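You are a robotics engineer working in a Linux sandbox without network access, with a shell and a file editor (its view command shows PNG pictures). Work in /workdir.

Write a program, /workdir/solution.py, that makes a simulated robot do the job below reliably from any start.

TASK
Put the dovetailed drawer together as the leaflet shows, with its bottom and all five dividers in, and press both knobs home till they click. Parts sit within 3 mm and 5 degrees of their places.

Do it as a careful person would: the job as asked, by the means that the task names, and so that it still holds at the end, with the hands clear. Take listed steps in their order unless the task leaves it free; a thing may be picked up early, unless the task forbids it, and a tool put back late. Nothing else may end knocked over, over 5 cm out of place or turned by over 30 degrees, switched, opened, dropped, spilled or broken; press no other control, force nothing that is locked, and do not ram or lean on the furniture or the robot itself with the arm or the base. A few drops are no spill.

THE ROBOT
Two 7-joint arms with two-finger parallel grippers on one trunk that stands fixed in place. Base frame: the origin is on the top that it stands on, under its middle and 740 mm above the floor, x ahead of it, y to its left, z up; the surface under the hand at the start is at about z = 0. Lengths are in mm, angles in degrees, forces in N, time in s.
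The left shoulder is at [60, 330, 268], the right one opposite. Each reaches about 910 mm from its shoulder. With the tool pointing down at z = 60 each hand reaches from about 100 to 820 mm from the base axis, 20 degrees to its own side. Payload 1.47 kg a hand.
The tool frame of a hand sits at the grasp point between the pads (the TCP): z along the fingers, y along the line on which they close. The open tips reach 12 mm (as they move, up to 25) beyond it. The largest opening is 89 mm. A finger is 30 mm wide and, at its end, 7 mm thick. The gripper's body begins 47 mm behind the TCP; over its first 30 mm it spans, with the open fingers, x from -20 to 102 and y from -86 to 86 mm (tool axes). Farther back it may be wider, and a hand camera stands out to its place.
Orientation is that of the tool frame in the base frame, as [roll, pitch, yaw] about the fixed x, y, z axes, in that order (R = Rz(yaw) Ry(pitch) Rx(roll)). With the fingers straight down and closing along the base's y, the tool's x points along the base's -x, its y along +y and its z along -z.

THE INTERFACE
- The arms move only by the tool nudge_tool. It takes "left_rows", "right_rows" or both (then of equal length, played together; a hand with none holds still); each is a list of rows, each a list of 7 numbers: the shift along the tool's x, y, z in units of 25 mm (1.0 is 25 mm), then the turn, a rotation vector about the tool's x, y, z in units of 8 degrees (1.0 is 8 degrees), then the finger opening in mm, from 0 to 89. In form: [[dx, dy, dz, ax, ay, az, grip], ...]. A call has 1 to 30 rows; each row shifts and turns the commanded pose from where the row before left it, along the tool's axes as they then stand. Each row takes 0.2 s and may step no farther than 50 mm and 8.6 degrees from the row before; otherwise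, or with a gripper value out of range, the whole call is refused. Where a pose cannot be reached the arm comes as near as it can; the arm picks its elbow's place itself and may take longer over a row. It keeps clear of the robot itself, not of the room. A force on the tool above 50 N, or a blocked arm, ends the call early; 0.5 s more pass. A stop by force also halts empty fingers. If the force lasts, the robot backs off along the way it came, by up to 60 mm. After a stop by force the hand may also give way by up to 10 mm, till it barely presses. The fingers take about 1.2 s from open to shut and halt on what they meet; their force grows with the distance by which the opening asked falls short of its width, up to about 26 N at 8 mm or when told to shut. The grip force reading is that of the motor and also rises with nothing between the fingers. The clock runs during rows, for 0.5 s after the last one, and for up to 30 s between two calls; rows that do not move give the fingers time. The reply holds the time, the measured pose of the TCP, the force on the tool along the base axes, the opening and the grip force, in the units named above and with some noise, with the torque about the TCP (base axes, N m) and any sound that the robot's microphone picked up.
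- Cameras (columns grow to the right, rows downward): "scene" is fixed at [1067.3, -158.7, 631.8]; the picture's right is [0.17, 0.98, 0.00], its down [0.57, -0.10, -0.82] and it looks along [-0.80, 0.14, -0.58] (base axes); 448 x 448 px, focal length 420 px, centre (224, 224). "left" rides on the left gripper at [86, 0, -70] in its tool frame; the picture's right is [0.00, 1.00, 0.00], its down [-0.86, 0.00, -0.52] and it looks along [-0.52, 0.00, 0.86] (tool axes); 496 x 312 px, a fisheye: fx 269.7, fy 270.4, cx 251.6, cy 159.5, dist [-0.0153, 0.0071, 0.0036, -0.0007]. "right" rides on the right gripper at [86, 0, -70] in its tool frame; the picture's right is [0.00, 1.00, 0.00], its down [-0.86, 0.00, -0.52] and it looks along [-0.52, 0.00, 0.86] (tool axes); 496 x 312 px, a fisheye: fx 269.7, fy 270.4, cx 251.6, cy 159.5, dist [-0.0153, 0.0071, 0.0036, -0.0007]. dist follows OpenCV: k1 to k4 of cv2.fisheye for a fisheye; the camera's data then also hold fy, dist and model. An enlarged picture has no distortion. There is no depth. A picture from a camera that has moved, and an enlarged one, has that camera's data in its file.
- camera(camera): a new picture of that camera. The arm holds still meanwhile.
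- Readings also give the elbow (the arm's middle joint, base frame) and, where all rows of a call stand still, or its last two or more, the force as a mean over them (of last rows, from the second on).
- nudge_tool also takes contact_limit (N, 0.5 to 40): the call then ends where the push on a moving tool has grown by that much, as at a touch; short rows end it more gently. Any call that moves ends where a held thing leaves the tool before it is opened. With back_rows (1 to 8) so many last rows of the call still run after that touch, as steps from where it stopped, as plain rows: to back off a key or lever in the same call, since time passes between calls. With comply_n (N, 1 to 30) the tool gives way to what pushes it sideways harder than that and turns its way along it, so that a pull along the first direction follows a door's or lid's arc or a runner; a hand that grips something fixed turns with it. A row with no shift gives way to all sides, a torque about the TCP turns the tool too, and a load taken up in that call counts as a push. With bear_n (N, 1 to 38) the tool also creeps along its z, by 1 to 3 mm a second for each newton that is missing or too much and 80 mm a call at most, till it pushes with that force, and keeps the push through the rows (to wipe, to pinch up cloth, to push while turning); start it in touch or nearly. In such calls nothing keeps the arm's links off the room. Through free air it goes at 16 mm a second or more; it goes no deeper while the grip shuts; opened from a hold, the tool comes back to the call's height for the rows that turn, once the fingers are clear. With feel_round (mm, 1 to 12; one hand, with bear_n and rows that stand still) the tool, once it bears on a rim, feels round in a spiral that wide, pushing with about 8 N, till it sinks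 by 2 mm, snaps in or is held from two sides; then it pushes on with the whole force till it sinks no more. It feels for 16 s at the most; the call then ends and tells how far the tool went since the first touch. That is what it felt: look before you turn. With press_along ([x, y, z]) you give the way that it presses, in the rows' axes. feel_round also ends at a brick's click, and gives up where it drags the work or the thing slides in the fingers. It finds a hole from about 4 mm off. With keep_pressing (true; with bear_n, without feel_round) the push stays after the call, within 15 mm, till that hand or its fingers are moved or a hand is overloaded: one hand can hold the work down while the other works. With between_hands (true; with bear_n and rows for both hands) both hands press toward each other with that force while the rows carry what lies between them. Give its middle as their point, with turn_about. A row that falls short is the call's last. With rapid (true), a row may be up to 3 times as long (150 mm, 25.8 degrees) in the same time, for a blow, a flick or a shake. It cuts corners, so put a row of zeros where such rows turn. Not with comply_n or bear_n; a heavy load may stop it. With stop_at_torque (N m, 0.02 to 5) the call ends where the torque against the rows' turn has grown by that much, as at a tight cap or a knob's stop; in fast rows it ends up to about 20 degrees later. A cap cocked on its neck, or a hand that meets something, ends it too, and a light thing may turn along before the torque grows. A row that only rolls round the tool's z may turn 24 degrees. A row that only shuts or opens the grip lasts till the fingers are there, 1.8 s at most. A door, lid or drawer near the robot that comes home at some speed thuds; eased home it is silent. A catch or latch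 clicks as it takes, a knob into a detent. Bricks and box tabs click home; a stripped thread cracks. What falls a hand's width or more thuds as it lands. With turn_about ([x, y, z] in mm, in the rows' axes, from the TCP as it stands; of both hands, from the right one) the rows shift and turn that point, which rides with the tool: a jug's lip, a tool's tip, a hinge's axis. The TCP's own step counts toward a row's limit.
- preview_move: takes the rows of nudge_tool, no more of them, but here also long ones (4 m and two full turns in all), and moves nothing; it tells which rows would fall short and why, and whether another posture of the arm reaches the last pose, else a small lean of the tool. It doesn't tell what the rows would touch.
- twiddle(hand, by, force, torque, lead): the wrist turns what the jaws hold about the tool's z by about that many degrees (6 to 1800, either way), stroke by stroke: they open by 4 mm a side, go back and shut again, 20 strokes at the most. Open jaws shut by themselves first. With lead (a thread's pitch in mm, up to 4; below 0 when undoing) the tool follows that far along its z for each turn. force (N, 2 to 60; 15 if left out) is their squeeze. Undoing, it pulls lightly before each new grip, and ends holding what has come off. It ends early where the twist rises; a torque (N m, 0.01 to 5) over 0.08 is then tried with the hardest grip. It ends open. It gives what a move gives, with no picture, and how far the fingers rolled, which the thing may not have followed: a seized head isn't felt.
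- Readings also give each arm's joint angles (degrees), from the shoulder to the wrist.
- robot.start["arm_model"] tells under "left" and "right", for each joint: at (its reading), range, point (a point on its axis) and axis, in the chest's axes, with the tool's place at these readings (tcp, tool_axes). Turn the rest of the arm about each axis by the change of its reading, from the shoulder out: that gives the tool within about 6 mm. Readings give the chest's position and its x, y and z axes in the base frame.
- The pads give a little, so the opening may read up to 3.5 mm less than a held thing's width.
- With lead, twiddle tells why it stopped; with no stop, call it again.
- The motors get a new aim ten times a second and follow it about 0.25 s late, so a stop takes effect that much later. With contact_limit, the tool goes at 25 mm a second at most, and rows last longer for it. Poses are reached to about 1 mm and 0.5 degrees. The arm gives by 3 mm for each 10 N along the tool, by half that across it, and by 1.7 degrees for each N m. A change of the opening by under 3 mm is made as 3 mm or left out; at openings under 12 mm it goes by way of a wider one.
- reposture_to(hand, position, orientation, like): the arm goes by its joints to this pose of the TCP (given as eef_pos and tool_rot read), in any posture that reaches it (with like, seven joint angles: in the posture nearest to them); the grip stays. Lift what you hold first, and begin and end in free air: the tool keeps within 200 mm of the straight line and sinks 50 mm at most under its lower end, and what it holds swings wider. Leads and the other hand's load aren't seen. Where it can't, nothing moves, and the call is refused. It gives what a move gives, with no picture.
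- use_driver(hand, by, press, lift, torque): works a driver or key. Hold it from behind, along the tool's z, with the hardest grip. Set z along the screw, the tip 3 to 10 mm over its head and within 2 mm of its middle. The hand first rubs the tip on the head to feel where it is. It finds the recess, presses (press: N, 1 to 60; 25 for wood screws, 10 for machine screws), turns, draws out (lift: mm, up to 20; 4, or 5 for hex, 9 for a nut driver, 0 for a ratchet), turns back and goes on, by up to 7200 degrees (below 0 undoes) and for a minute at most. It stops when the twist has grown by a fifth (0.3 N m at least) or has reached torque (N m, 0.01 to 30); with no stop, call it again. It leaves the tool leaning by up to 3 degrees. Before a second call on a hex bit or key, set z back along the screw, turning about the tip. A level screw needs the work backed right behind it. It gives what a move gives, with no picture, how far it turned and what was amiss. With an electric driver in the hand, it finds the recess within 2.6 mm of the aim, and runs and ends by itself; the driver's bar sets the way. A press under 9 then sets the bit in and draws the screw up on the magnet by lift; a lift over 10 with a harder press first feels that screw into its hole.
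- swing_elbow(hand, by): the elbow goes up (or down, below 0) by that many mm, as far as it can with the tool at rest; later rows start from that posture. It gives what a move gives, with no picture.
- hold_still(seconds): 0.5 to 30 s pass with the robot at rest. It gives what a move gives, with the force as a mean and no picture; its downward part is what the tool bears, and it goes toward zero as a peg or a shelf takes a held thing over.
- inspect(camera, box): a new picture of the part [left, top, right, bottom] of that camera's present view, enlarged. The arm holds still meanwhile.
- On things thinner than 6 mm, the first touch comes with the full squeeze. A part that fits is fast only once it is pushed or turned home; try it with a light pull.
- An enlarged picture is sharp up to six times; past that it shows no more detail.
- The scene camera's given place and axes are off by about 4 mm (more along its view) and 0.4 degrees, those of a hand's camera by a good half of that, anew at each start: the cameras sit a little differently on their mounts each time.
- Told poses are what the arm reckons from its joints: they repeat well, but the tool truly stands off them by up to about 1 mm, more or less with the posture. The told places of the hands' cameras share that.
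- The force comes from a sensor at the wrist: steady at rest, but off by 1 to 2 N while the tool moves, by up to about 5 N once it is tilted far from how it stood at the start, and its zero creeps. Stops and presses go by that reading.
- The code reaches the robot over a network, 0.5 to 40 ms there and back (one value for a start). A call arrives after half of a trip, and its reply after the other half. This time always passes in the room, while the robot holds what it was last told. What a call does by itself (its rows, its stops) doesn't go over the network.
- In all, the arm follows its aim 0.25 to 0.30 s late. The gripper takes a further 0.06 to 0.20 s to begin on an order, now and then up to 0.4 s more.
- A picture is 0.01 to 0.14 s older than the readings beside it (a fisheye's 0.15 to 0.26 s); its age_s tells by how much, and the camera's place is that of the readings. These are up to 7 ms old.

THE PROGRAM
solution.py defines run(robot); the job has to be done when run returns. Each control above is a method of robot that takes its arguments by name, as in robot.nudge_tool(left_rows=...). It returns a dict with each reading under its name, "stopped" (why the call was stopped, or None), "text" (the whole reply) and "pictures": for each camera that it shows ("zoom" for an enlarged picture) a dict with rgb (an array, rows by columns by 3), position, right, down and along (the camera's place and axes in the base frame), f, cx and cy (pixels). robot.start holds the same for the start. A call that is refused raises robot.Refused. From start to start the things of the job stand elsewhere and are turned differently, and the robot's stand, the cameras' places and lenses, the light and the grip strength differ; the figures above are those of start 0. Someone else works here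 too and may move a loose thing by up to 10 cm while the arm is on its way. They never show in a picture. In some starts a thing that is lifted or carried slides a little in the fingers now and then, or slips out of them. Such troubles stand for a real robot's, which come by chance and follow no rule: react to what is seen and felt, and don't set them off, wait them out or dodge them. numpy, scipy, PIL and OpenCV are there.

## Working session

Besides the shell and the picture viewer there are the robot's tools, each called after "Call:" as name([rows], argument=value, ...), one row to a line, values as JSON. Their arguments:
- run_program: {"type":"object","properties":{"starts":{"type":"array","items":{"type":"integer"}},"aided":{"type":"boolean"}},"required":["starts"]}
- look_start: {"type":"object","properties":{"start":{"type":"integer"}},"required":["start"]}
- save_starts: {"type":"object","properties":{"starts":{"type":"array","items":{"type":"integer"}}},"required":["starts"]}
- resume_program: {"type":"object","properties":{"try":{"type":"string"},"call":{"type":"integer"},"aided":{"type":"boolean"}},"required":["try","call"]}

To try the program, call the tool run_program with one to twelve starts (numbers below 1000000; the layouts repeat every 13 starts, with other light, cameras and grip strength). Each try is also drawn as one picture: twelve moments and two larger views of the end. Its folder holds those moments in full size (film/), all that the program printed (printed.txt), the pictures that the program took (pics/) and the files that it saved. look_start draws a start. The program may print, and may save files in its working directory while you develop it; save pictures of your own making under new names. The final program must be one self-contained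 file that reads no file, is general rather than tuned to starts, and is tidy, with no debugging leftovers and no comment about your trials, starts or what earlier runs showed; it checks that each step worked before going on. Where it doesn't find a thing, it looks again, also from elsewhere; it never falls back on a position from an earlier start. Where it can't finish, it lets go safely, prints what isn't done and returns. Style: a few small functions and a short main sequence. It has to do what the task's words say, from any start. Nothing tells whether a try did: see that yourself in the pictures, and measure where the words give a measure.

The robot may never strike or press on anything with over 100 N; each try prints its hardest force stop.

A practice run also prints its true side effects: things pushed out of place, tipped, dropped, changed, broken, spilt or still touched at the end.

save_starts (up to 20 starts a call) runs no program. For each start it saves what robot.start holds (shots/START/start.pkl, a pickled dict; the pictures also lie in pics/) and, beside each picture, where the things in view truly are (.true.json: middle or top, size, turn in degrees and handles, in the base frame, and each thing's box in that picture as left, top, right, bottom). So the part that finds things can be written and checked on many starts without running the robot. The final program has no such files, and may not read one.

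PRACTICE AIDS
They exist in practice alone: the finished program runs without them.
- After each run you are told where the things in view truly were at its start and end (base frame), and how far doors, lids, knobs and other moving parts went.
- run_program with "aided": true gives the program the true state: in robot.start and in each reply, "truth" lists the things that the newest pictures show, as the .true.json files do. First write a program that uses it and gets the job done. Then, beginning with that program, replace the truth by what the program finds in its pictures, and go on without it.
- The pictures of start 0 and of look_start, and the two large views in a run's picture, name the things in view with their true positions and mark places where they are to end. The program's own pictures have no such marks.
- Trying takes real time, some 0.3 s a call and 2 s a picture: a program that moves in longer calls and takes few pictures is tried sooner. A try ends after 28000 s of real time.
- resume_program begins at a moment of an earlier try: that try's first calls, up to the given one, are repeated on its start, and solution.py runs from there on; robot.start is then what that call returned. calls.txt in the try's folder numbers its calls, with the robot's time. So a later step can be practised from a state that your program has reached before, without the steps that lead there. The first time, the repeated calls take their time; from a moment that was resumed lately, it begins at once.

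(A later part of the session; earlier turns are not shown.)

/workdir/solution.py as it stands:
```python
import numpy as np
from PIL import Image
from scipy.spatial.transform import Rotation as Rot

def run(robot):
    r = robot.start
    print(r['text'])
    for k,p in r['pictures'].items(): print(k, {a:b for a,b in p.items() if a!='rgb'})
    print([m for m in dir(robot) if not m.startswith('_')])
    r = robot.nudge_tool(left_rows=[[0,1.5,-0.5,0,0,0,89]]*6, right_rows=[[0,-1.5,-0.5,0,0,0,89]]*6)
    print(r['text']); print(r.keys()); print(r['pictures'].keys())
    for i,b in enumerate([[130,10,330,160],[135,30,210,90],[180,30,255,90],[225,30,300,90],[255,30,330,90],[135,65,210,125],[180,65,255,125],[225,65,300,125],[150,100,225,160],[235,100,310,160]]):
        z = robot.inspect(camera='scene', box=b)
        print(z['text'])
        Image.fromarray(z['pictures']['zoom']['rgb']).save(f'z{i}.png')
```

```bash
cd /workdir; ls -R runs/002_start9; cat runs/002_start9/calls.txt; python3 - <<'EOF'
from PIL import Image
import glob
fs=sorted(glob.glob('/workdir/runs/002_start9/z?.png'))
W=Image.new('RGB',(448*3,360*3))
for i,f in enumerate(fs[1:]):
    W.paste(Image.open(f),(448*(i%3),360*(i//3)))
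W.save('/workdir/pics/leaf.png')
EOF
```

```text
runs/002_start9:
calls.txt
film
film.png
pics
printed.txt
solution.py
z0.png
z1.png
z2.png
z3.png
z4.png
z5.png
z6.png
z7.png
z8.png
z9.png

runs/002_start9/film:
00_0s.png
01_0s.png
02_0s.png
03_0s.png
04_0s.png
05_0s.png
06_3s.png
07_3s.png
08_3s.png
09_3s.png
10_3s.png
11_3s.png

runs/002_start9/pics:
000_left.json
000_left.png
000_right.json
000_right.png
000_scene.json
000_scene.png
002_zoom.json
002_zoom.png
003_zoom.json
003_zoom.png
004_zoom.json
004_zoom.png
005_zoom.json
005_zoom.png
006_zoom.json
006_zoom.png
007_zoom.json
007_zoom.png
008_zoom.json
008_zoom.png
009_zoom.json
009_zoom.png
010_zoom.json
010_zoom.png
011_zoom.json
011_zoom.png
1 1.8 s nudge_tool
2 1.8 s inspect
3 2.0 s inspect
4 2.1 s inspect
5 2.3 s inspect
6 2.5 s inspect
7 2.6 s inspect
8 2.8 s inspect
9 3.0 s inspect
10 3.1 s inspect
11 3.2 s inspect
```

View /workdir/pics/leaf.png

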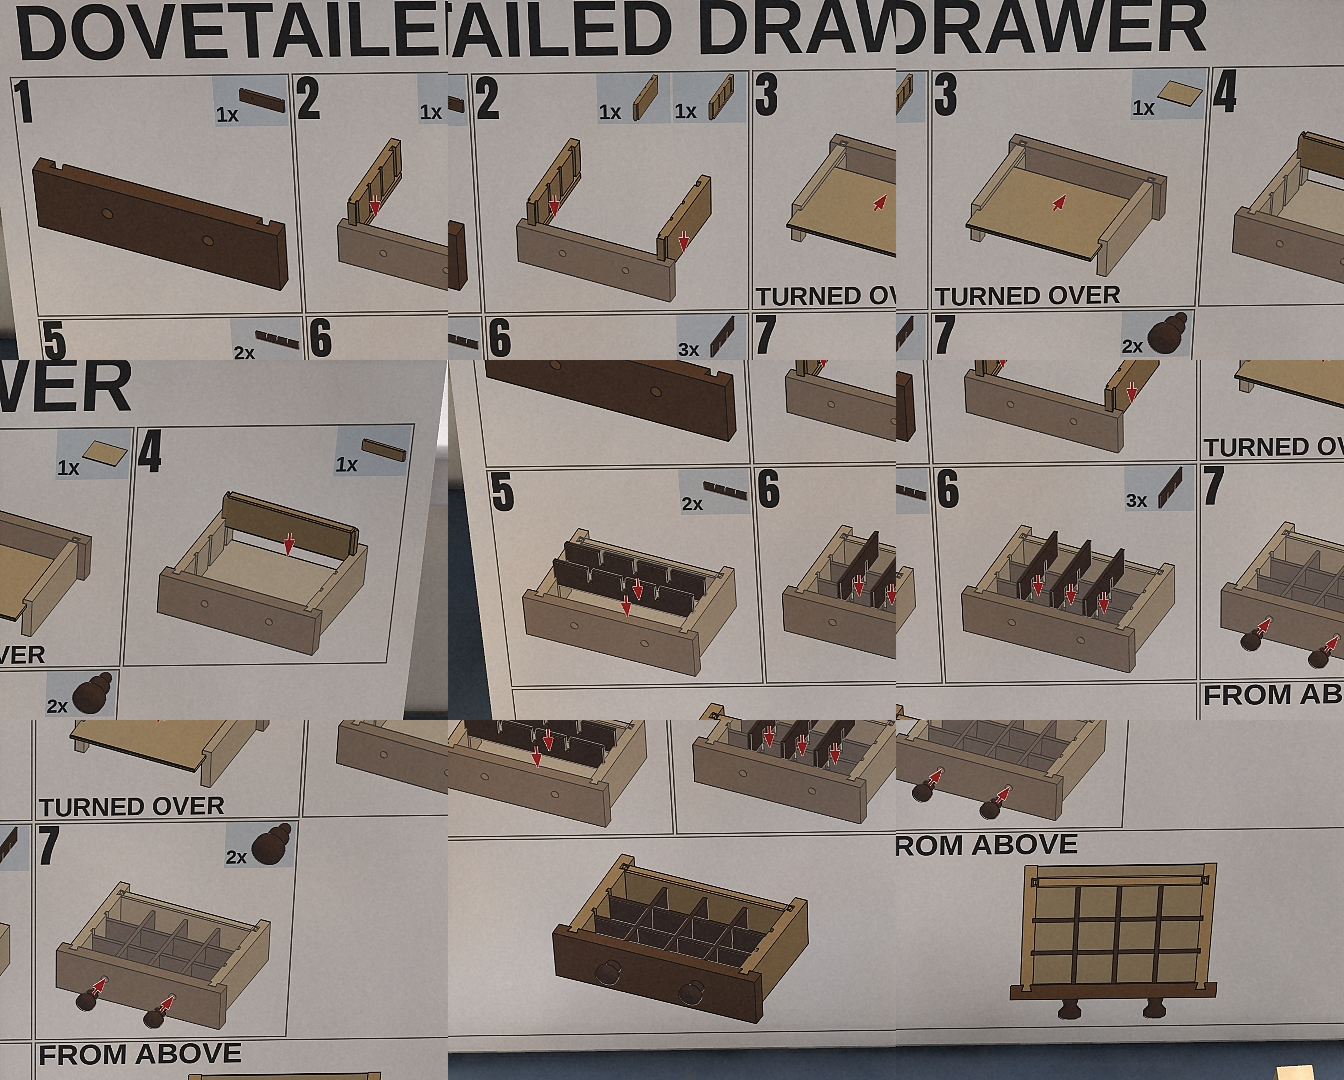

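View /workdir/runs/002_start9/film.png

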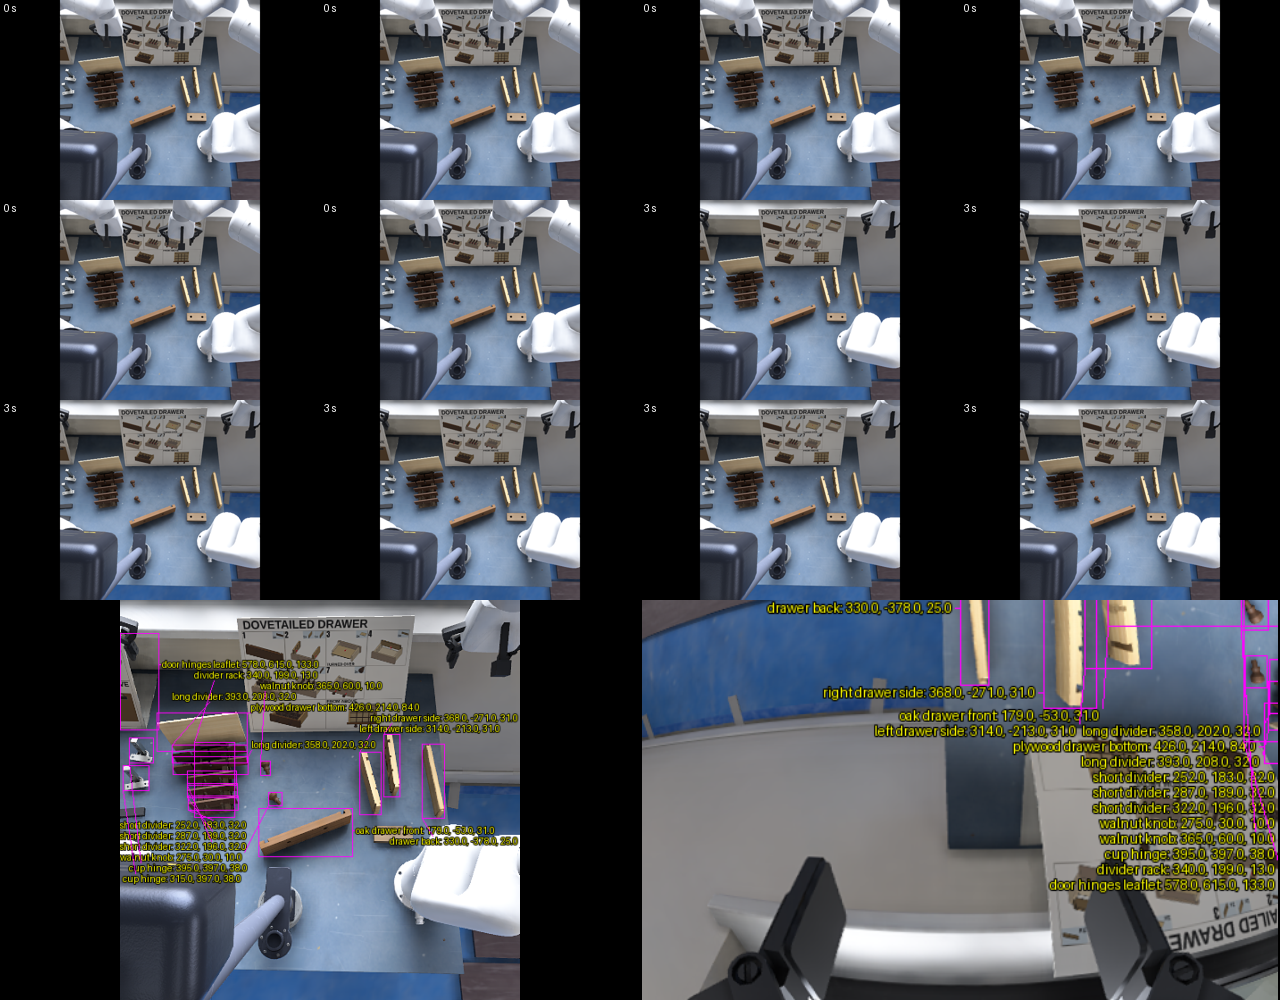

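```bash
mkdir -p /workdir/dev; cd /workdir; cat > dev/lib0.py <<'EOF'
import numpy as np, pickle, json
from PIL import Image
from scipy.spatial.transform import Rotation as Rot
np.set_printoptions(precision=2, suppress=True, linewidth=160)

def pose(p=(0,0,0), R=None):
    T=np.eye(4); T[:3,3]=p
    if R is not None: T[:3,:3]=R
    return T
def rot(axis,deg): return Rot.from_euler(axis,deg,degrees=True).as_matrix()
def down(yaw=0, pitch=0):
    "tool pointing down, camera looking along base direction yaw"
    return rot('z',yaw)@np.diag([-1.,1,-1])@rot('y',pitch)
inv=np.linalg.inv

class Bot:
    def __init__(s,robot):
        s.robot=robot; s.last=robot.start
        s.cmd={h:s.tcp(h) for h in('left','right')}
        s.grip={h:min(89,s.last[h+'_opening']) for h in('left','right')}
        s.n=0
    def tcp(s,h):
        return pose(s.last[h+'_eef_pos'],Rot.from_euler('xyz',s.last[h+'_tool_rot'],degrees=True).as_matrix())
    def rows(s,A,B,grip,step=40,turn=8,n=None):
        d=B[:3,3]-A[:3,3]; rv=Rot.from_matrix(A[:3,:3].T@B[:3,:3]).as_rotvec()
        n=n or max(1,int(np.ceil(max(np.linalg.norm(d)/step,np.degrees(np.linalg.norm(rv))/turn))))
        out=[];R=A[:3,:3]
        for i in range(n):
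            out.append([*(R.T@d/n/25),*(np.degrees(rv)/n/8),grip]); R=R@Rot.from_rotvec(rv/n).as_matrix()
        return [[float(x) for x in r] for r in out]
    def move(s,h,*Ts,grip=None,step=40,turn=8,wait=0,**kw):
        if grip is not None: s.grip[h]=grip
        rows=[];A=s.cmd[h]
        for B in Ts:
            rows+=s.rows(A,B,s.grip[h],step,turn);A=B
        rows+=[[0,0,0,0,0,0,s.grip[h]]]*wait
        for i in range(0,len(rows),30):
            s.last=s.robot.nudge_tool(**{h+'_rows':rows[i:i+30]},**kw)
            if s.last['stopped']:
                print('STOP',s.last['stopped']); s.cmd[h]=s.tcp(h); return False
        s.cmd[h]=A
        return True
    def report(s,h,tag=''):
        T=s.tcp(h);E=inv(s.cmd[h])@T
        print(tag,h,'t',s.last['time'],'pos',T[:3,3],'err',T[:3,3]-s.cmd[h][:3,3],np.degrees(Rot.from_matrix(E[:3,:3]).as_rotvec()),'F',s.last[h+'_ft_force'],'M',s.last[h+'_ft_torque'],'open',s.last[h+'_opening'],s.last[h+'_finger_force'],'q',s.last[h+'_joint angles'])
    def shot(s,cam,box=None,name=None):
        r=s.robot.camera(camera=cam) if box is None else s.robot.inspect(camera=cam,box=[float(b) for b in box])
        p=r['pictures'][cam if box is None else 'zoom']
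        if name:
            pickle.dump(dict(pic=p,tcp={h:s.tcp(h) for h in s.cmd},truth=r.get('truth')),open(name+'.pkl','wb'))
            Image.fromarray(p['rgb']).save(name+'.png')
        return p
def thing(r,name,i=0):
    return [t for t in r['truth'] if t['name']==name][i]
CAM=pose([86,0,-70],np.array([[0,1,0],[-0.856,0,-0.517],[-0.517,0,0.856]]).T)
def view(target,yaw,elev,dist):
    "tool pose so that the camera looks at target along yaw, elev below the horizon"
    pitch=elev-58.9
    R=down(yaw,0)@rot('y',pitch)
    al=R@CAM[:3,2]
    if abs(np.degrees(np.arcsin(-al[2]))-elev)>1 and elev<=90:
        R=down(yaw,0)@rot('y',-pitch); al=R@CAM[:3,2]
    c=np.array(target)-dist*al
    return pose(c-R@CAM[:3,3],R)
EOF
cat > dev/e1.py <<'EOF'
def run(robot):
    b=Bot(robot); r=robot.start
    print(r['truth'][0])
    b.move('left',pose([350,300,300],down(0)))
    h='right'
    def zoomset(name,boxes):
        b.report(h,name)
        p=b.shot(h,name=name)
        for i,bx in enumerate(boxes):
            z=b.shot(h,bx,name=f'{name}_{i}')
            print({k:v for k,v in z.items() if k!='rgb'}, z['rgb'].shape)
    f=np.array(thing(r,'oak drawer front')['centre'])
    b.move(h,view([330,-260,40],0,88,290)); zoomset('top',[[150,60,350,260]])
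    b.move(h,view(f+[0,0,20],23,88,250)); zoomset('ftop',[[100,110,200,210],[300,110,400,210]])
    b.move(h,view(f,23,55,270)); zoomset('fnear',[[120,90,260,230],[240,90,380,230]])
    b.move(h,view([314,-213,31],-78,50,280)); zoomset('lside',[[160,70,340,250]])
    b.move(h,pose([300,-200,260],down(0)))
    b.move(h,view([368,-271,31],85,60,290)); zoomset('rside',[[160,70,340,250]])
EOF
cat dev/lib0.py dev/e1.py > solution.py
```

```text
(no output)
```

Call:
run_program(starts=[9], aided=true)

```text
start 9: the program ran to its end; ended at 21 s after 19 calls; force stops 0; side effects: none; picture: runs/003_start9/film.png
truly, at the start (base frame, mm): oak drawer front middle [179.0, -53.0, 31.0], turned -67.0 degrees; left drawer side middle [314.0, -213.0, 31.0], turned -78.0 degrees; right drawer side middle [368.0, -271.0, 31.0], turned -85.0 degrees; drawer back middle [330.0, -378.0, 25.0], turned 6.0 degrees; plywood drawer bottom middle [426.0, 214.0, 84.0], turned -80.0 degrees; long divider middle [358.0, 202.0, 32.0], turned -80.0 degrees; long divider middle [393.0, 208.0, 32.0], turned -80.0 degrees; short divider middle [252.0, 183.0, 32.0], turned -80.0 degrees; short divider middle [287.0, 189.0, 32.0], turned -80.0 degrees; short divider middle [322.0, 196.0, 32.0], turned -80.0 degrees; walnut knob middle [275.0, 30.0, 10.0], turned -97.0 degrees; walnut knob middle [365.0, 60.0, 10.0], turned -161.0 degrees; dovetailed drawer leaflet middle [581.0, -94.0, 133.0], turned -88.0 degrees; divider rack middle [340.0, 199.0, 13.0], turned -80.0 degrees; cup hinge middle [395.0, 397.0, 38.0], turned -99.0 degrees; knob block middle [185.0, -270.0, 8.0], turned -90.0 degrees
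truly, at the end (base frame, mm): oak drawer front middle [179.0, -53.0, 31.0], turned -67.0 degrees; left drawer side middle [314.0, -213.0, 31.0], turned -78.0 degrees; right drawer side middle [368.0, -271.0, 31.0], turned -85.0 degrees; drawer back middle [330.0, -378.0, 25.0], turned 6.0 degrees; plywood drawer bottom middle [426.0, 214.0, 84.0], turned -80.0 degrees; long divider middle [358.0, 202.0, 32.0], turned -80.0 degrees; long divider middle [393.0, 208.0, 32.0], turned -80.0 degrees; short divider middle [252.0, 183.0, 32.0], turned -80.0 degrees; short divider middle [287.0, 189.0, 32.0], turned -80.0 degrees; short divider middle [322.0, 196.0, 32.0], turned -80.0 degrees; walnut knob middle [275.0, 30.0, 10.0], turned -97.0 degrees; walnut knob middle [365.0, 60.0, 10.0], turned -161.0 degrees; knob block middle [185.0, -270.0, 8.0], turned -90.0 degrees; cup hinge middle [315.0, 397.0, 38.0], turned -78.0 degrees; cup hinge middle [395.0, 397.0, 38.0], turned -99.0 degrees; divider rack middle [340.0, 199.0, 13.0], turned -80.0 degrees
1] err [-0.82 -0.4   0.27] [-0.05 -0.2  -0.09] F [0.1, 0.5, 0.4] M [-0.06, -0.02, 0.04] open 88.7 0.0 q [83.9, -20.6, -67.7, 123.5, -8.4, 92.3, -156.2]
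{'position': array([ 319.1, -260.9,  329.9]), 'right': array([-0.,  1.,  0.]), 'down': array([1.  , 0.  , 0.04]), 'along': array([ 0.04,  0.  , -1.  ]), 'f': 603.7, 'cx': 252.3, 'cy': 246.5, 'age_s': 0.208} (496, 496, 3)
ftop right t 7.2 pos [209.3 -41.9 197.8] err [ 0.62 -1.5  -0.06] [ 0.3  0.1 -0. ] F [0.1, 0.1, -0.2] M [-0.03, 0.02, 0.02] open 88.7 0.1 q [101.3, -7.8, -47.1, 127.7, 9.5, 82.8, -150.6]
{'position': array([171.8, -57.7, 300.6]), 'right': array([-0.39,  0.92, -0.  ]), 'down': array([0.92, 0.39, 0.03]), 'along': array([ 0.03,  0.01, -1.  ]), 'f': 1106.6, 'cx': 710.1, 'cy': 245.4, 'age_s': 0.202} (496, 496, 3)
{'position': array([171.8, -57.6, 300.6]), 'right': array([-0.39,  0.92, -0.  ]), 'down': array([0.92, 0.39, 0.03]), 'along': array([ 0.03,  0.01, -1.  ]), 'f': 1118.6, 'cx': -203.4, 'cy': 245.3, 'age_s': 0.188} (496, 496, 3)
fnear right t 10.3 pos [119.1 -78.7 187.8] err [-0.6  -0.53 -0.3 ] [-0.11  0.   -0.1 ] F [0.2, 0.2, -0.1] M [-0.02, 0.02, 0.0] open 88.7 0.0 q [95.7, -46.2, -15.2, 160.6, -16.1, 63.6, -111.2]
{'position': array([  36.1, -114.7,  251.7]), 'right': array([-0.39,  0.92,  0.  ]), 'down': array([0.75, 0.32, 0.57]), 'along': array([ 0.53,  0.23, -0.82]), 'f': 855.0, 'cx': 468.1, 'cy': 245.9, 'age_s': 0.188} (496, 496, 3)
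{'position': array([  36.1, -114.7,  251.6]), 'right': array([-0.39,  0.92,  0.  ]), 'down': array([0.75, 0.32, 0.57]), 'along': array([ 0.53,  0.23, -0.82]), 'f': 857.9, 'cx': 38.7, 'cy': 245.9, 'age_s': 0.188} (496, 496, 3)
lside right t 14.2 pos [ 296.2 -131.   189.4] err [-0.27 -0.46 -0.15] [ 0.02 -0.1   0.1 ] F [-0.1, 0.1, -0.3] M [-0.03, -0.02, 0.0] open 88.7 0.0 q [60.9, -26.3, -14.6, 147.0, -15.1, 64.7, -46.6]
{'position': array([276.5, -37.9, 245.3]), 'right': array([0.98, 0.21, 0.  ]), 'down': array([ 0.16, -0.75,  0.64]), 'along': array([ 0.13, -0.63, -0.76]), 'f': 685.1, 'cx': 252.6, 'cy': 246.3, 'age_s': 0.211} (496, 496, 3)
rside right t 20.5 pos [ 354.3 -314.5  217.3] err [-8.43 16.77  6.87] [ 0.08  0.13 11.  ] F [0.3, 0.4, -0.1] M [-0.06, 0.04, 0.0] open 88.7 0.0 q [120.9, -115.6, -39.2, 138.9, -67.2, 142.9, -175.4]
{'position': array([ 330.9, -395.6,  289.2]), 'right': array([-0.96,  0.27, -0.  ]), 'down': array([0.24, 0.83, 0.5 ]), 'along': array([ 0.14,  0.48, -0.87]), 'f': 685.1, 'cx': 252.6, 'cy': 246.3, 'age_s': 0.208} (496, 496, 3)
```

```bash
cd /workdir; cat > mont.py <<'EOF'
import sys
from PIL import Image, ImageDraw
out=sys.argv[1]; nc=int(sys.argv[2]); fs=sys.argv[3:]
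ims=[Image.open(f).convert('RGB') for f in fs]
w=max(i.width for i in ims); h=max(i.height for i in ims)
W=Image.new('RGB',(w*nc,h*((len(ims)+nc-1)//nc)))
for k,i in enumerate(ims):
    ImageDraw.Draw(i).text((3,3),fs[k].split('/')[-1],fill=(255,255,0))
    W.paste(i,(w*(k%nc),h*(k//nc)))
W.save(out)
EOF
cd runs/003_start9; head -c 1200 printed.txt; python3 ../../mont.py ../../pics/m.png 3 top.png top_0.png ftop_0.png ftop_1.png fnear_0.png fnear_1.png lside_0.png rside_0.png fnear.png
```

```text
{'name': 'oak drawer front', 'centre': [179.0, -53.0, 31.0], 'size': [232.0, 62.0, 18.0], 'yaw': -67.0, 'tilt': 90, 'foot_top_z': [0.0, 62.0]}
top right t 4.1 pos [ 360.  -260.4  227.1] err [-0.82 -0.4   0.27] [-0.05 -0.2  -0.09] F [0.1, 0.5, 0.4] M [-0.06, -0.02, 0.04] open 88.7 0.0 q [83.9, -20.6, -67.7, 123.5, -8.4, 92.3, -156.2]
{'position': array([ 319.1, -260.9,  329.9]), 'right': array([-0.,  1.,  0.]), 'down': array([1.  , 0.  , 0.04]), 'along': array([ 0.04,  0.  , -1.  ]), 'f': 603.7, 'cx': 252.3, 'cy': 246.5, 'age_s': 0.208} (496, 496, 3)
ftop right t 7.2 pos [209.3 -41.9 197.8] err [ 0.62 -1.5  -0.06] [ 0.3  0.1 -0. ] F [0.1, 0.1, -0.2] M [-0.03, 0.02, 0.02] open 88.7 0.1 q [101.3, -7.8, -47.1, 127.7, 9.5, 82.8, -150.6]
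{'position': array([171.8, -57.7, 300.6]), 'right': array([-0.39,  0.92, -0.  ]), 'down': array([0.92, 0.39, 0.03]), 'along': array([ 0.03,  0.01, -1.  ]), 'f': 1106.6, 'cx': 710.1, 'cy': 245.4, 'age_s': 0.202} (496, 496, 3)
{'position': array([171.8, -57.6, 300.6]), 'right': array([-0.39,  0.92, -0.  ]), 'down': array([0.92, 0.39, 0.03]), 'along': array([ 0.03,  0.01, -1.  ]), 'f': 1118.6, 'cx': -203.4, 'cy': 245.3, 'age_s': 0.188} (496, 496, 3)
fnear r
```

View /workdir/pics/m.png

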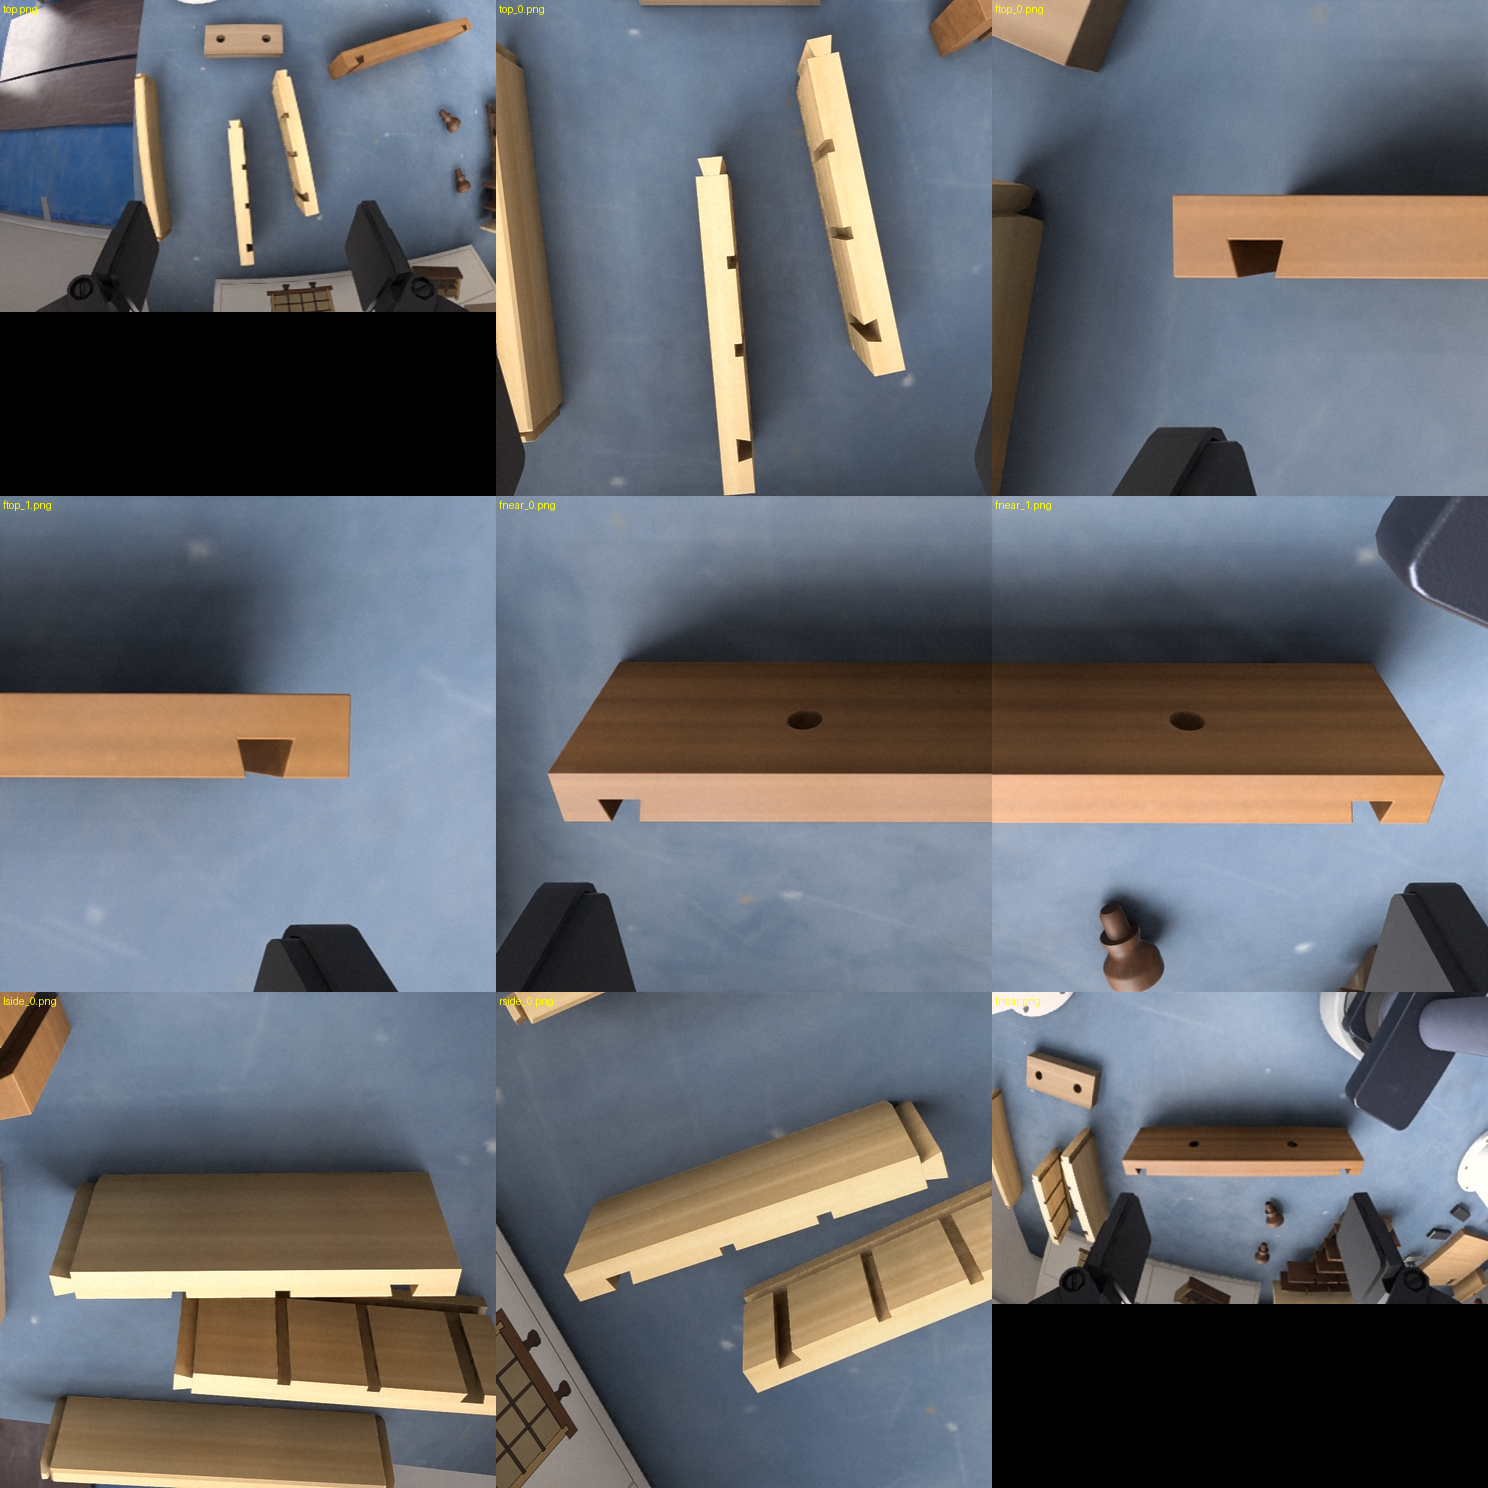

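```bash
cd /workdir; cat > dev/e2.py <<'EOF'
def run(robot):
    b=Bot(robot); r=robot.start
    h='right'
    b.move('left',pose([330,260,300],down(0)))
    b.move(h,pose([390,-80,120],down(0)))
    for g in (89,60,40,25,14,5,0):
        b.move(h,pose([390,-80,32],down(0)),grip=g,wait=8)
        b.report(h,'before')
        b.move(h,pose([390,-80,0],down(0)),step=1.5,contact_limit=3)
        b.report(h,f'g={g}')
        b.last=robot.hold_still(seconds=0.5); b.report(h,'still')
    print(b.last['text'])
    def zoomset(cam,name,boxes):
        p=b.shot(cam,name=name)
        for i,bx in enumerate(boxes):
            z=b.shot(cam,bx,name=f'{name}_{i}')
    b.move(h,pose([390,-80,150],down(0)),grip=45)
    t=thing(r,'left drawer side'); c=t['centre']; yaw=t['yaw']+90
    b.move(h,pose([c[0],c[1],150],down(yaw)))
    b.move(h,pose([c[0],c[1],62],down(yaw)))
    b.move(h,grip=0,wait=7); b.report(h,'gripped')
    b.move(h,pose([c[0],c[1],200],down(yaw))); b.report(h,'lifted')
    zoomset(h,'held',[[190,0,310,120]])
    # inner face (toward -y of the base) turned up
    T=pose([330,-40,170],down(0)@rot('x',0))
    b.move(h,T)
    T=pose([330,-40,150],rot('x',75)@down(0))
    b.move(h,T); b.report(h,'shown')
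    c=(T@[0,0,31,1])[:3]
    b.move('left',view(c,-90,40,230)); b.report('left')
    zoomset('left','sideA',[[140,50,360,270],[140,110,240,210],[260,110,360,210]])
    b.move('left',view(c,-90,15,230)); b.report('left')
    zoomset('left','sideB',[[140,50,360,270],[140,110,240,210],[260,110,360,210]])
    zoomset('scene','sideS',[])
EOF
cat dev/lib0.py dev/e2.py > solution.py
```

```text
(no output)
```

Call:
run_program(starts=[9], aided=true)

```text
start 9: the program ran to its end; ended at 63 s after 43 calls; force stops 0; side effects: dr side left is still touched; picture: runs/004_start9/film.png
truly, at the start (base frame, mm): oak drawer front middle [179.0, -53.0, 31.0], turned -67.0 degrees; left drawer side middle [314.0, -213.0, 31.0], turned -78.0 degrees; right drawer side middle [368.0, -271.0, 31.0], turned -85.0 degrees; drawer back middle [330.0, -378.0, 25.0], turned 6.0 degrees; plywood drawer bottom middle [426.0, 214.0, 84.0], turned -80.0 degrees; long divider middle [358.0, 202.0, 32.0], turned -80.0 degrees; long divider middle [393.0, 208.0, 32.0], turned -80.0 degrees; short divider middle [252.0, 183.0, 32.0], turned -80.0 degrees; short divider middle [287.0, 189.0, 32.0], turned -80.0 degrees; short divider middle [322.0, 196.0, 32.0], turned -80.0 degrees; walnut knob middle [275.0, 30.0, 10.0], turned -97.0 degrees; walnut knob middle [365.0, 60.0, 10.0], turned -161.0 degrees; dovetailed drawer leaflet middle [581.0, -94.0, 133.0], turned -88.0 degrees; divider rack middle [340.0, 199.0, 13.0], turned -80.0 degrees; cup hinge middle [395.0, 397.0, 38.0], turned -99.0 degrees; knob block middle [185.0, -270.0, 8.0], turned -90.0 degrees
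truly, at the end (base frame, mm): oak drawer front middle [179.0, -53.0, 31.0], turned -67.0 degrees; left drawer side middle [330.0, -10.0, 142.0], turned -90.0 degrees; right drawer side middle [368.0, -271.0, 31.0], turned -85.0 degrees; drawer back middle [330.0, -378.0, 25.0], turned 6.0 degrees; plywood drawer bottom middle [426.0, 214.0, 84.0], turned -80.0 degrees; long divider middle [358.0, 202.0, 32.0], turned -80.0 degrees; long divider middle [393.0, 208.0, 32.0], turned -80.0 degrees; short divider middle [252.0, 183.0, 32.0], turned -80.0 degrees; short divider middle [287.0, 189.0, 32.0], turned -80.0 degrees; short divider middle [322.0, 196.0, 32.0], turned -80.0 degrees; walnut knob middle [275.0, 30.0, 10.0], turned -97.0 degrees; walnut knob middle [365.0, 60.0, 10.0], turned -161.0 degrees; dovetailed drawer leaflet middle [581.0, -94.0, 133.0], turned -88.0 degrees; divider rack middle [340.0, 199.0, 13.0], turned -80.0 degrees; knob block middle [185.0, -270.0, 8.0], turned -90.0 degrees; cup hinge middle [315.0, 397.0, 38.0], turned -78.0 degrees
, 0.1, 0.3] M [-0.01, 0.02, 0.0] open 4.1 0.0 q [80.8, 17.3, -41.4, 139.8, 23.8, 29.2, -160.3]
before right t 40.2 pos [389.7 -80.   32.1] err [-0.3  0.   0.1] [ 0. -0. -0.] F [-0.1, 0.0, -0.2] M [0.0, -0.01, 0.0] open 0.0 23.3 q [81.9, 15.8, -42.7, 140.1, 21.6, 30.0, -158.6]
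STOP stopped in row 7 (right hand): the force on the tool changed by as much as was asked; the commanded pose now lies on the row's line, as far along as the tool got
g=0 right t 42.2 pos [390.1 -80.1  24.4] err [0. 0. 0.] [ 0. -0.  0.] F [0.1, 0.0, 0.8] M [-0.02, 0.05, 0.01] open 0.0 23.1 q [80.5, 17.2, -40.9, 139.9, 23.5, 29.0, -160.0]
still right t 43.2 pos [390.1 -80.   24.4] err [0.  0.1 0. ] [ 0. -0.  0.] F [0.4, -0.1, 0.5] M [0.0, 0.04, 0.0] open 0.0 22.7 q [80.5, 17.2, -40.9, 139.9, 23.5, 29.0, -160.0]
time: 43.2
left_eef_pos: [329.9, 259.8, 299.5]
left_tool_rot: [180.0, 0.0, -179.9]
left_ft_force: [0.0, 0.5, -0.2]
left_mean force: [-0.06, 0.44, -0.06]
left_ft_torque: [-0.08, 0.01, 0.0]
left_opening: 88.7
left_finger_force: 0.0
left_joint angles: [22.5, -40.2, -5.8, 139.4, -3.8, 80.6, -161.2]
left_elbow: [-76.1, 392.2, 526.0]
right_eef_pos: [390.1, -80.0, 24.4]
right_tool_rot: [-180.0, 0.0, -180.0]
right_ft_force: [0.4, -0.1, 0.5]
right_mean force: [0.38, -0.02, 0.38]
right_ft_torque: [0.0, 0.04, 0.0]
right_opening: 0.0
right_finger_force: 22.7
right_joint angles: [80.5, 17.2, -40.9, 139.9, 23.5, 29.0, -160.0]
right_elbow: [115.2, -213.1, 535.9]
chest position: [0.0, 0.0, 267.9]
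chest axes: [[1.0, 0.0, 0.0], [0.0, 1.0, 0.0], [0.0, 0.0, 1.0]]
gripped right t 49.9 pos [ 313.9 -213.5   62. ] err [-0.1 -0.5  0. ] [-0.   0.  -0.1] F [0.0, 0.2, -0.1] M [-0.03, 0.05, 0.0] open 13.9 27.5 q [71.8, -26.8, -55.0, 164.8, -37.3, 37.6, -141.0]
lifted right t 51.3 pos [ 313.2 -213.5  200.2] err [-0.8 -0.5  0.2] [-0.   0.  -0.1] F [-0.1, -0.1, -0.7] M [0.01, -0.03, 0.0] open 13.9 27.7 q [67.3, -47.5, -36.9, 152.9, -28.0, 70.5, -141.6]
shown right t 55.7 pos [329.6 -39.6 150.2] err [-0.4  0.4  0.2] [0.1  0.12 0.07] F [-0.3, 0.0, -0.7] M [0.03, -0.02, -0.06] open 13.9 28.0 q [101.6, -78.6, -106.2, 166.3, -19.8, 2.1, -173.8]
 left t 59.5 pos [330.2  62.6 251.8] err [0.2  0.42 0.44] [ 0.   -0.2  -0.28] F [0.1, 0.7, 0.2] M [-0.09, 0.01, -0.01] open 88.7 0.1 q [133.0, -92.7, -55.0, 137.0, -66.2, 96.1, -175.3]
 left t 62.0 pos [329.2  75.5 237.3] err [ -0.8  -26.14  26.72] [-0.1  15.9  -0.43] F [0.0, 0.2, 0.5] M [0.01, 0.01, -0.01] open 88.7 0.0 q [134.1, -115.5, -51.4, 144.1, -76.6, 104.8, -175.3]
```

```bash
cd /workdir/runs/004_start9; grep -E "^(g=|still|before)" printed.txt | cut -c1-150; python3 ../../mont.py ../../pics/m.png 3 held.png held_0.png sideS.png sideA_0.png sideA_1.png sideA_2.png sideB_0.png sideB_1.png sideB_2.png
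```

```text
before right t 6.2 pos [389.4 -80.4  32.2] err [-0.6 -0.4  0.2] [ 0. -0. -0.] F [0.3, 0.1, -0.1] M [-0.01, 0.04, 0.0] open 88.7 0.1 q [85.2, 16.7, -45
g=89 right t 9.9 pos [389.5 -80.3  12.4] err [0. 0. 0.] [ 0. -0.  0.] F [0.0, 0.3, 0.3] M [-0.04, -0.01, 0.01] open 88.7 0.1 q [81.3, 20.2, -41.1, 139
still right t 11.0 pos [389.5 -80.3  12.4] err [0. 0. 0.] [ 0. -0.  0.] F [0.2, 0.3, 0.2] M [-0.03, 0.01, 0.0] open 88.7 0.5 q [81.3, 20.2, -41.1, 139
before right t 13.3 pos [390.1 -80.3  31.3] err [ 0.1 -0.3 -0.7] [ 0.1 -0.  -0. ] F [0.4, 0.1, -0.4] M [-0.02, 0.05, 0.0] open 60.0 0.0 q [84.0, 16.6,
g=60 right t 15.7 pos [390.3 -80.2  20.8] err [0. 0. 0.] [ 0. -0.  0.] F [0.3, 0.2, 0.5] M [-0.01, 0.02, -0.01] open 60.0 0.1 q [82.0, 18.4, -42.2, 13
still right t 16.7 pos [390.2 -80.3  20.8] err [-0.1 -0.1  0. ] [ 0. -0.  0.] F [0.2, 0.1, 0.4] M [0.0, -0.01, 0.0] open 60.0 0.2 q [82.0, 18.4, -42.3
before right t 19.1 pos [389.5 -79.9  32.3] err [-0.5  0.1  0.3] [ 0. -0. -0.] F [0.3, 0.2, 0.1] M [-0.02, 0.04, 0.0] open 40.0 0.0 q [83.5, 16.3, -44
g=40 right t 21.1 pos [389.9 -79.7  24.1] err [0. 0. 0.] [ 0. -0.  0.] F [-0.2, 0.0, 0.6] M [-0.01, -0.02, 0.0] open 40.0 0.1 q [82.1, 17.7, -42.4, 13
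still right t 22.1 pos [389.9 -79.6  24.1] err [0.  0.1 0. ] [ 0. -0.  0.] F [0.2, -0.1, 0.3] M [0.01, 0.0, 0.0] open 40.0 0.0 q [82.1, 17.7, -42.4, 1
before right t 24.5 pos [389.7 -80.4  31.7] err [-0.3 -0.4 -0.3] [ 0. -0. -0.] F [0.0, 0.2, 0.0] M [-0.03, -0.01, -0.01] open 24.8 0.1 q [83.0, 16.2, 
g=25 right t 26.3 pos [389.8 -79.8  25.1] err [0. 0. 0.] [ 0. -0.  0.] F [0.3, 0.4, 0.0] M [-0.07, 0.04, 0.0] open 24.8 0.0 q [81.8, 17.4, -42.2, 139.
still right t 27.3 pos [389.7 -79.8  25.1] err [-0.1  0.   0. ] [ 0. -0.  0.] F [0.3, 0.5, -0.1] M [-0.07, 0.04, 0.0] open 24.8 0.1 q [81.8, 17.4, -42
before right t 29.7 pos [389.8 -80.6  31.5] err [-0.2 -0.6 -0.5] [ 0. -0. -0.] F [-0.1, 0.1, -0.1] M [-0.02, -0.01, 0.0] open 13.9 0.0 q [82.6, 16.1, 
g=14 right t 31.5 pos [389.5 -80.1  25. ] err [0. 0. 0.] [ 0. -0.  0.] F [0.2, 0.1, -0.1] M [-0.01, 0.02, 0.0] open 13.9 0.1 q [81.5, 17.2, -41.9, 140
still right t 32.5 pos [389.5 -80.2  25. ] err [ 0.  -0.1  0. ] [ 0. -0.  0.] F [0.1, 0.2, 0.0] M [-0.02, 0.01, 0.01] open 13.9 0.0 q [81.5, 17.2, -41
before right t 34.9 pos [390.4 -80.9  31.9] err [ 0.4 -0.9 -0.1] [ 0. -0. -0.] F [0.4, 0.2, -0.1] M [-0.02, 0.05, 0.0] open 4.1 0.0 q [82.2, 15.9, -43
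g=5 right t 36.9 pos [390.7 -80.3  24.8] err [0. 0. 0.] [ 0. -0.  0.] F [0.1, 0.1, 0.4] M [-0.01, 0.02, 0.01] open 4.1 0.2 q [80.8, 17.3, -41.4, 139.8
still right t 37.9 pos [390.7 -80.3  24.8] err [0. 0. 0.] [ 0. -0.  0.] F [0.3, 0.1, 0.3] M [-0.01, 0.02, 0.0] open 4.1 0.0 q [80.8, 17.3, -41.4, 139.
before right t 40.2 pos [389.7 -80.   32.1] err [-0.3  0.   0.1] [ 0. -0. -0.] F [-0.1, 0.0, -0.2] M [0.0, -0.01, 0.0] open 0.0 23.3 q [81.9, 15.8, -4
g=0 right t 42.2 pos [390.1 -80.1  24.4] err [0. 0. 0.] [ 0. -0.  0.] F [0.1, 0.0, 0.8] M [-0.02, 0.05, 0.01] open 0.0 23.1 q [80.5, 17.2, -40.9, 139.
still right t 43.2 pos [390.1 -80.   24.4] err [0.  0.1 0. ] [ 0. -0.  0.] F [0.4, -0.1, 0.5] M [0.0, 0.04, 0.0] open 0.0 22.7 q [80.5, 17.2, -40.9, 1
```

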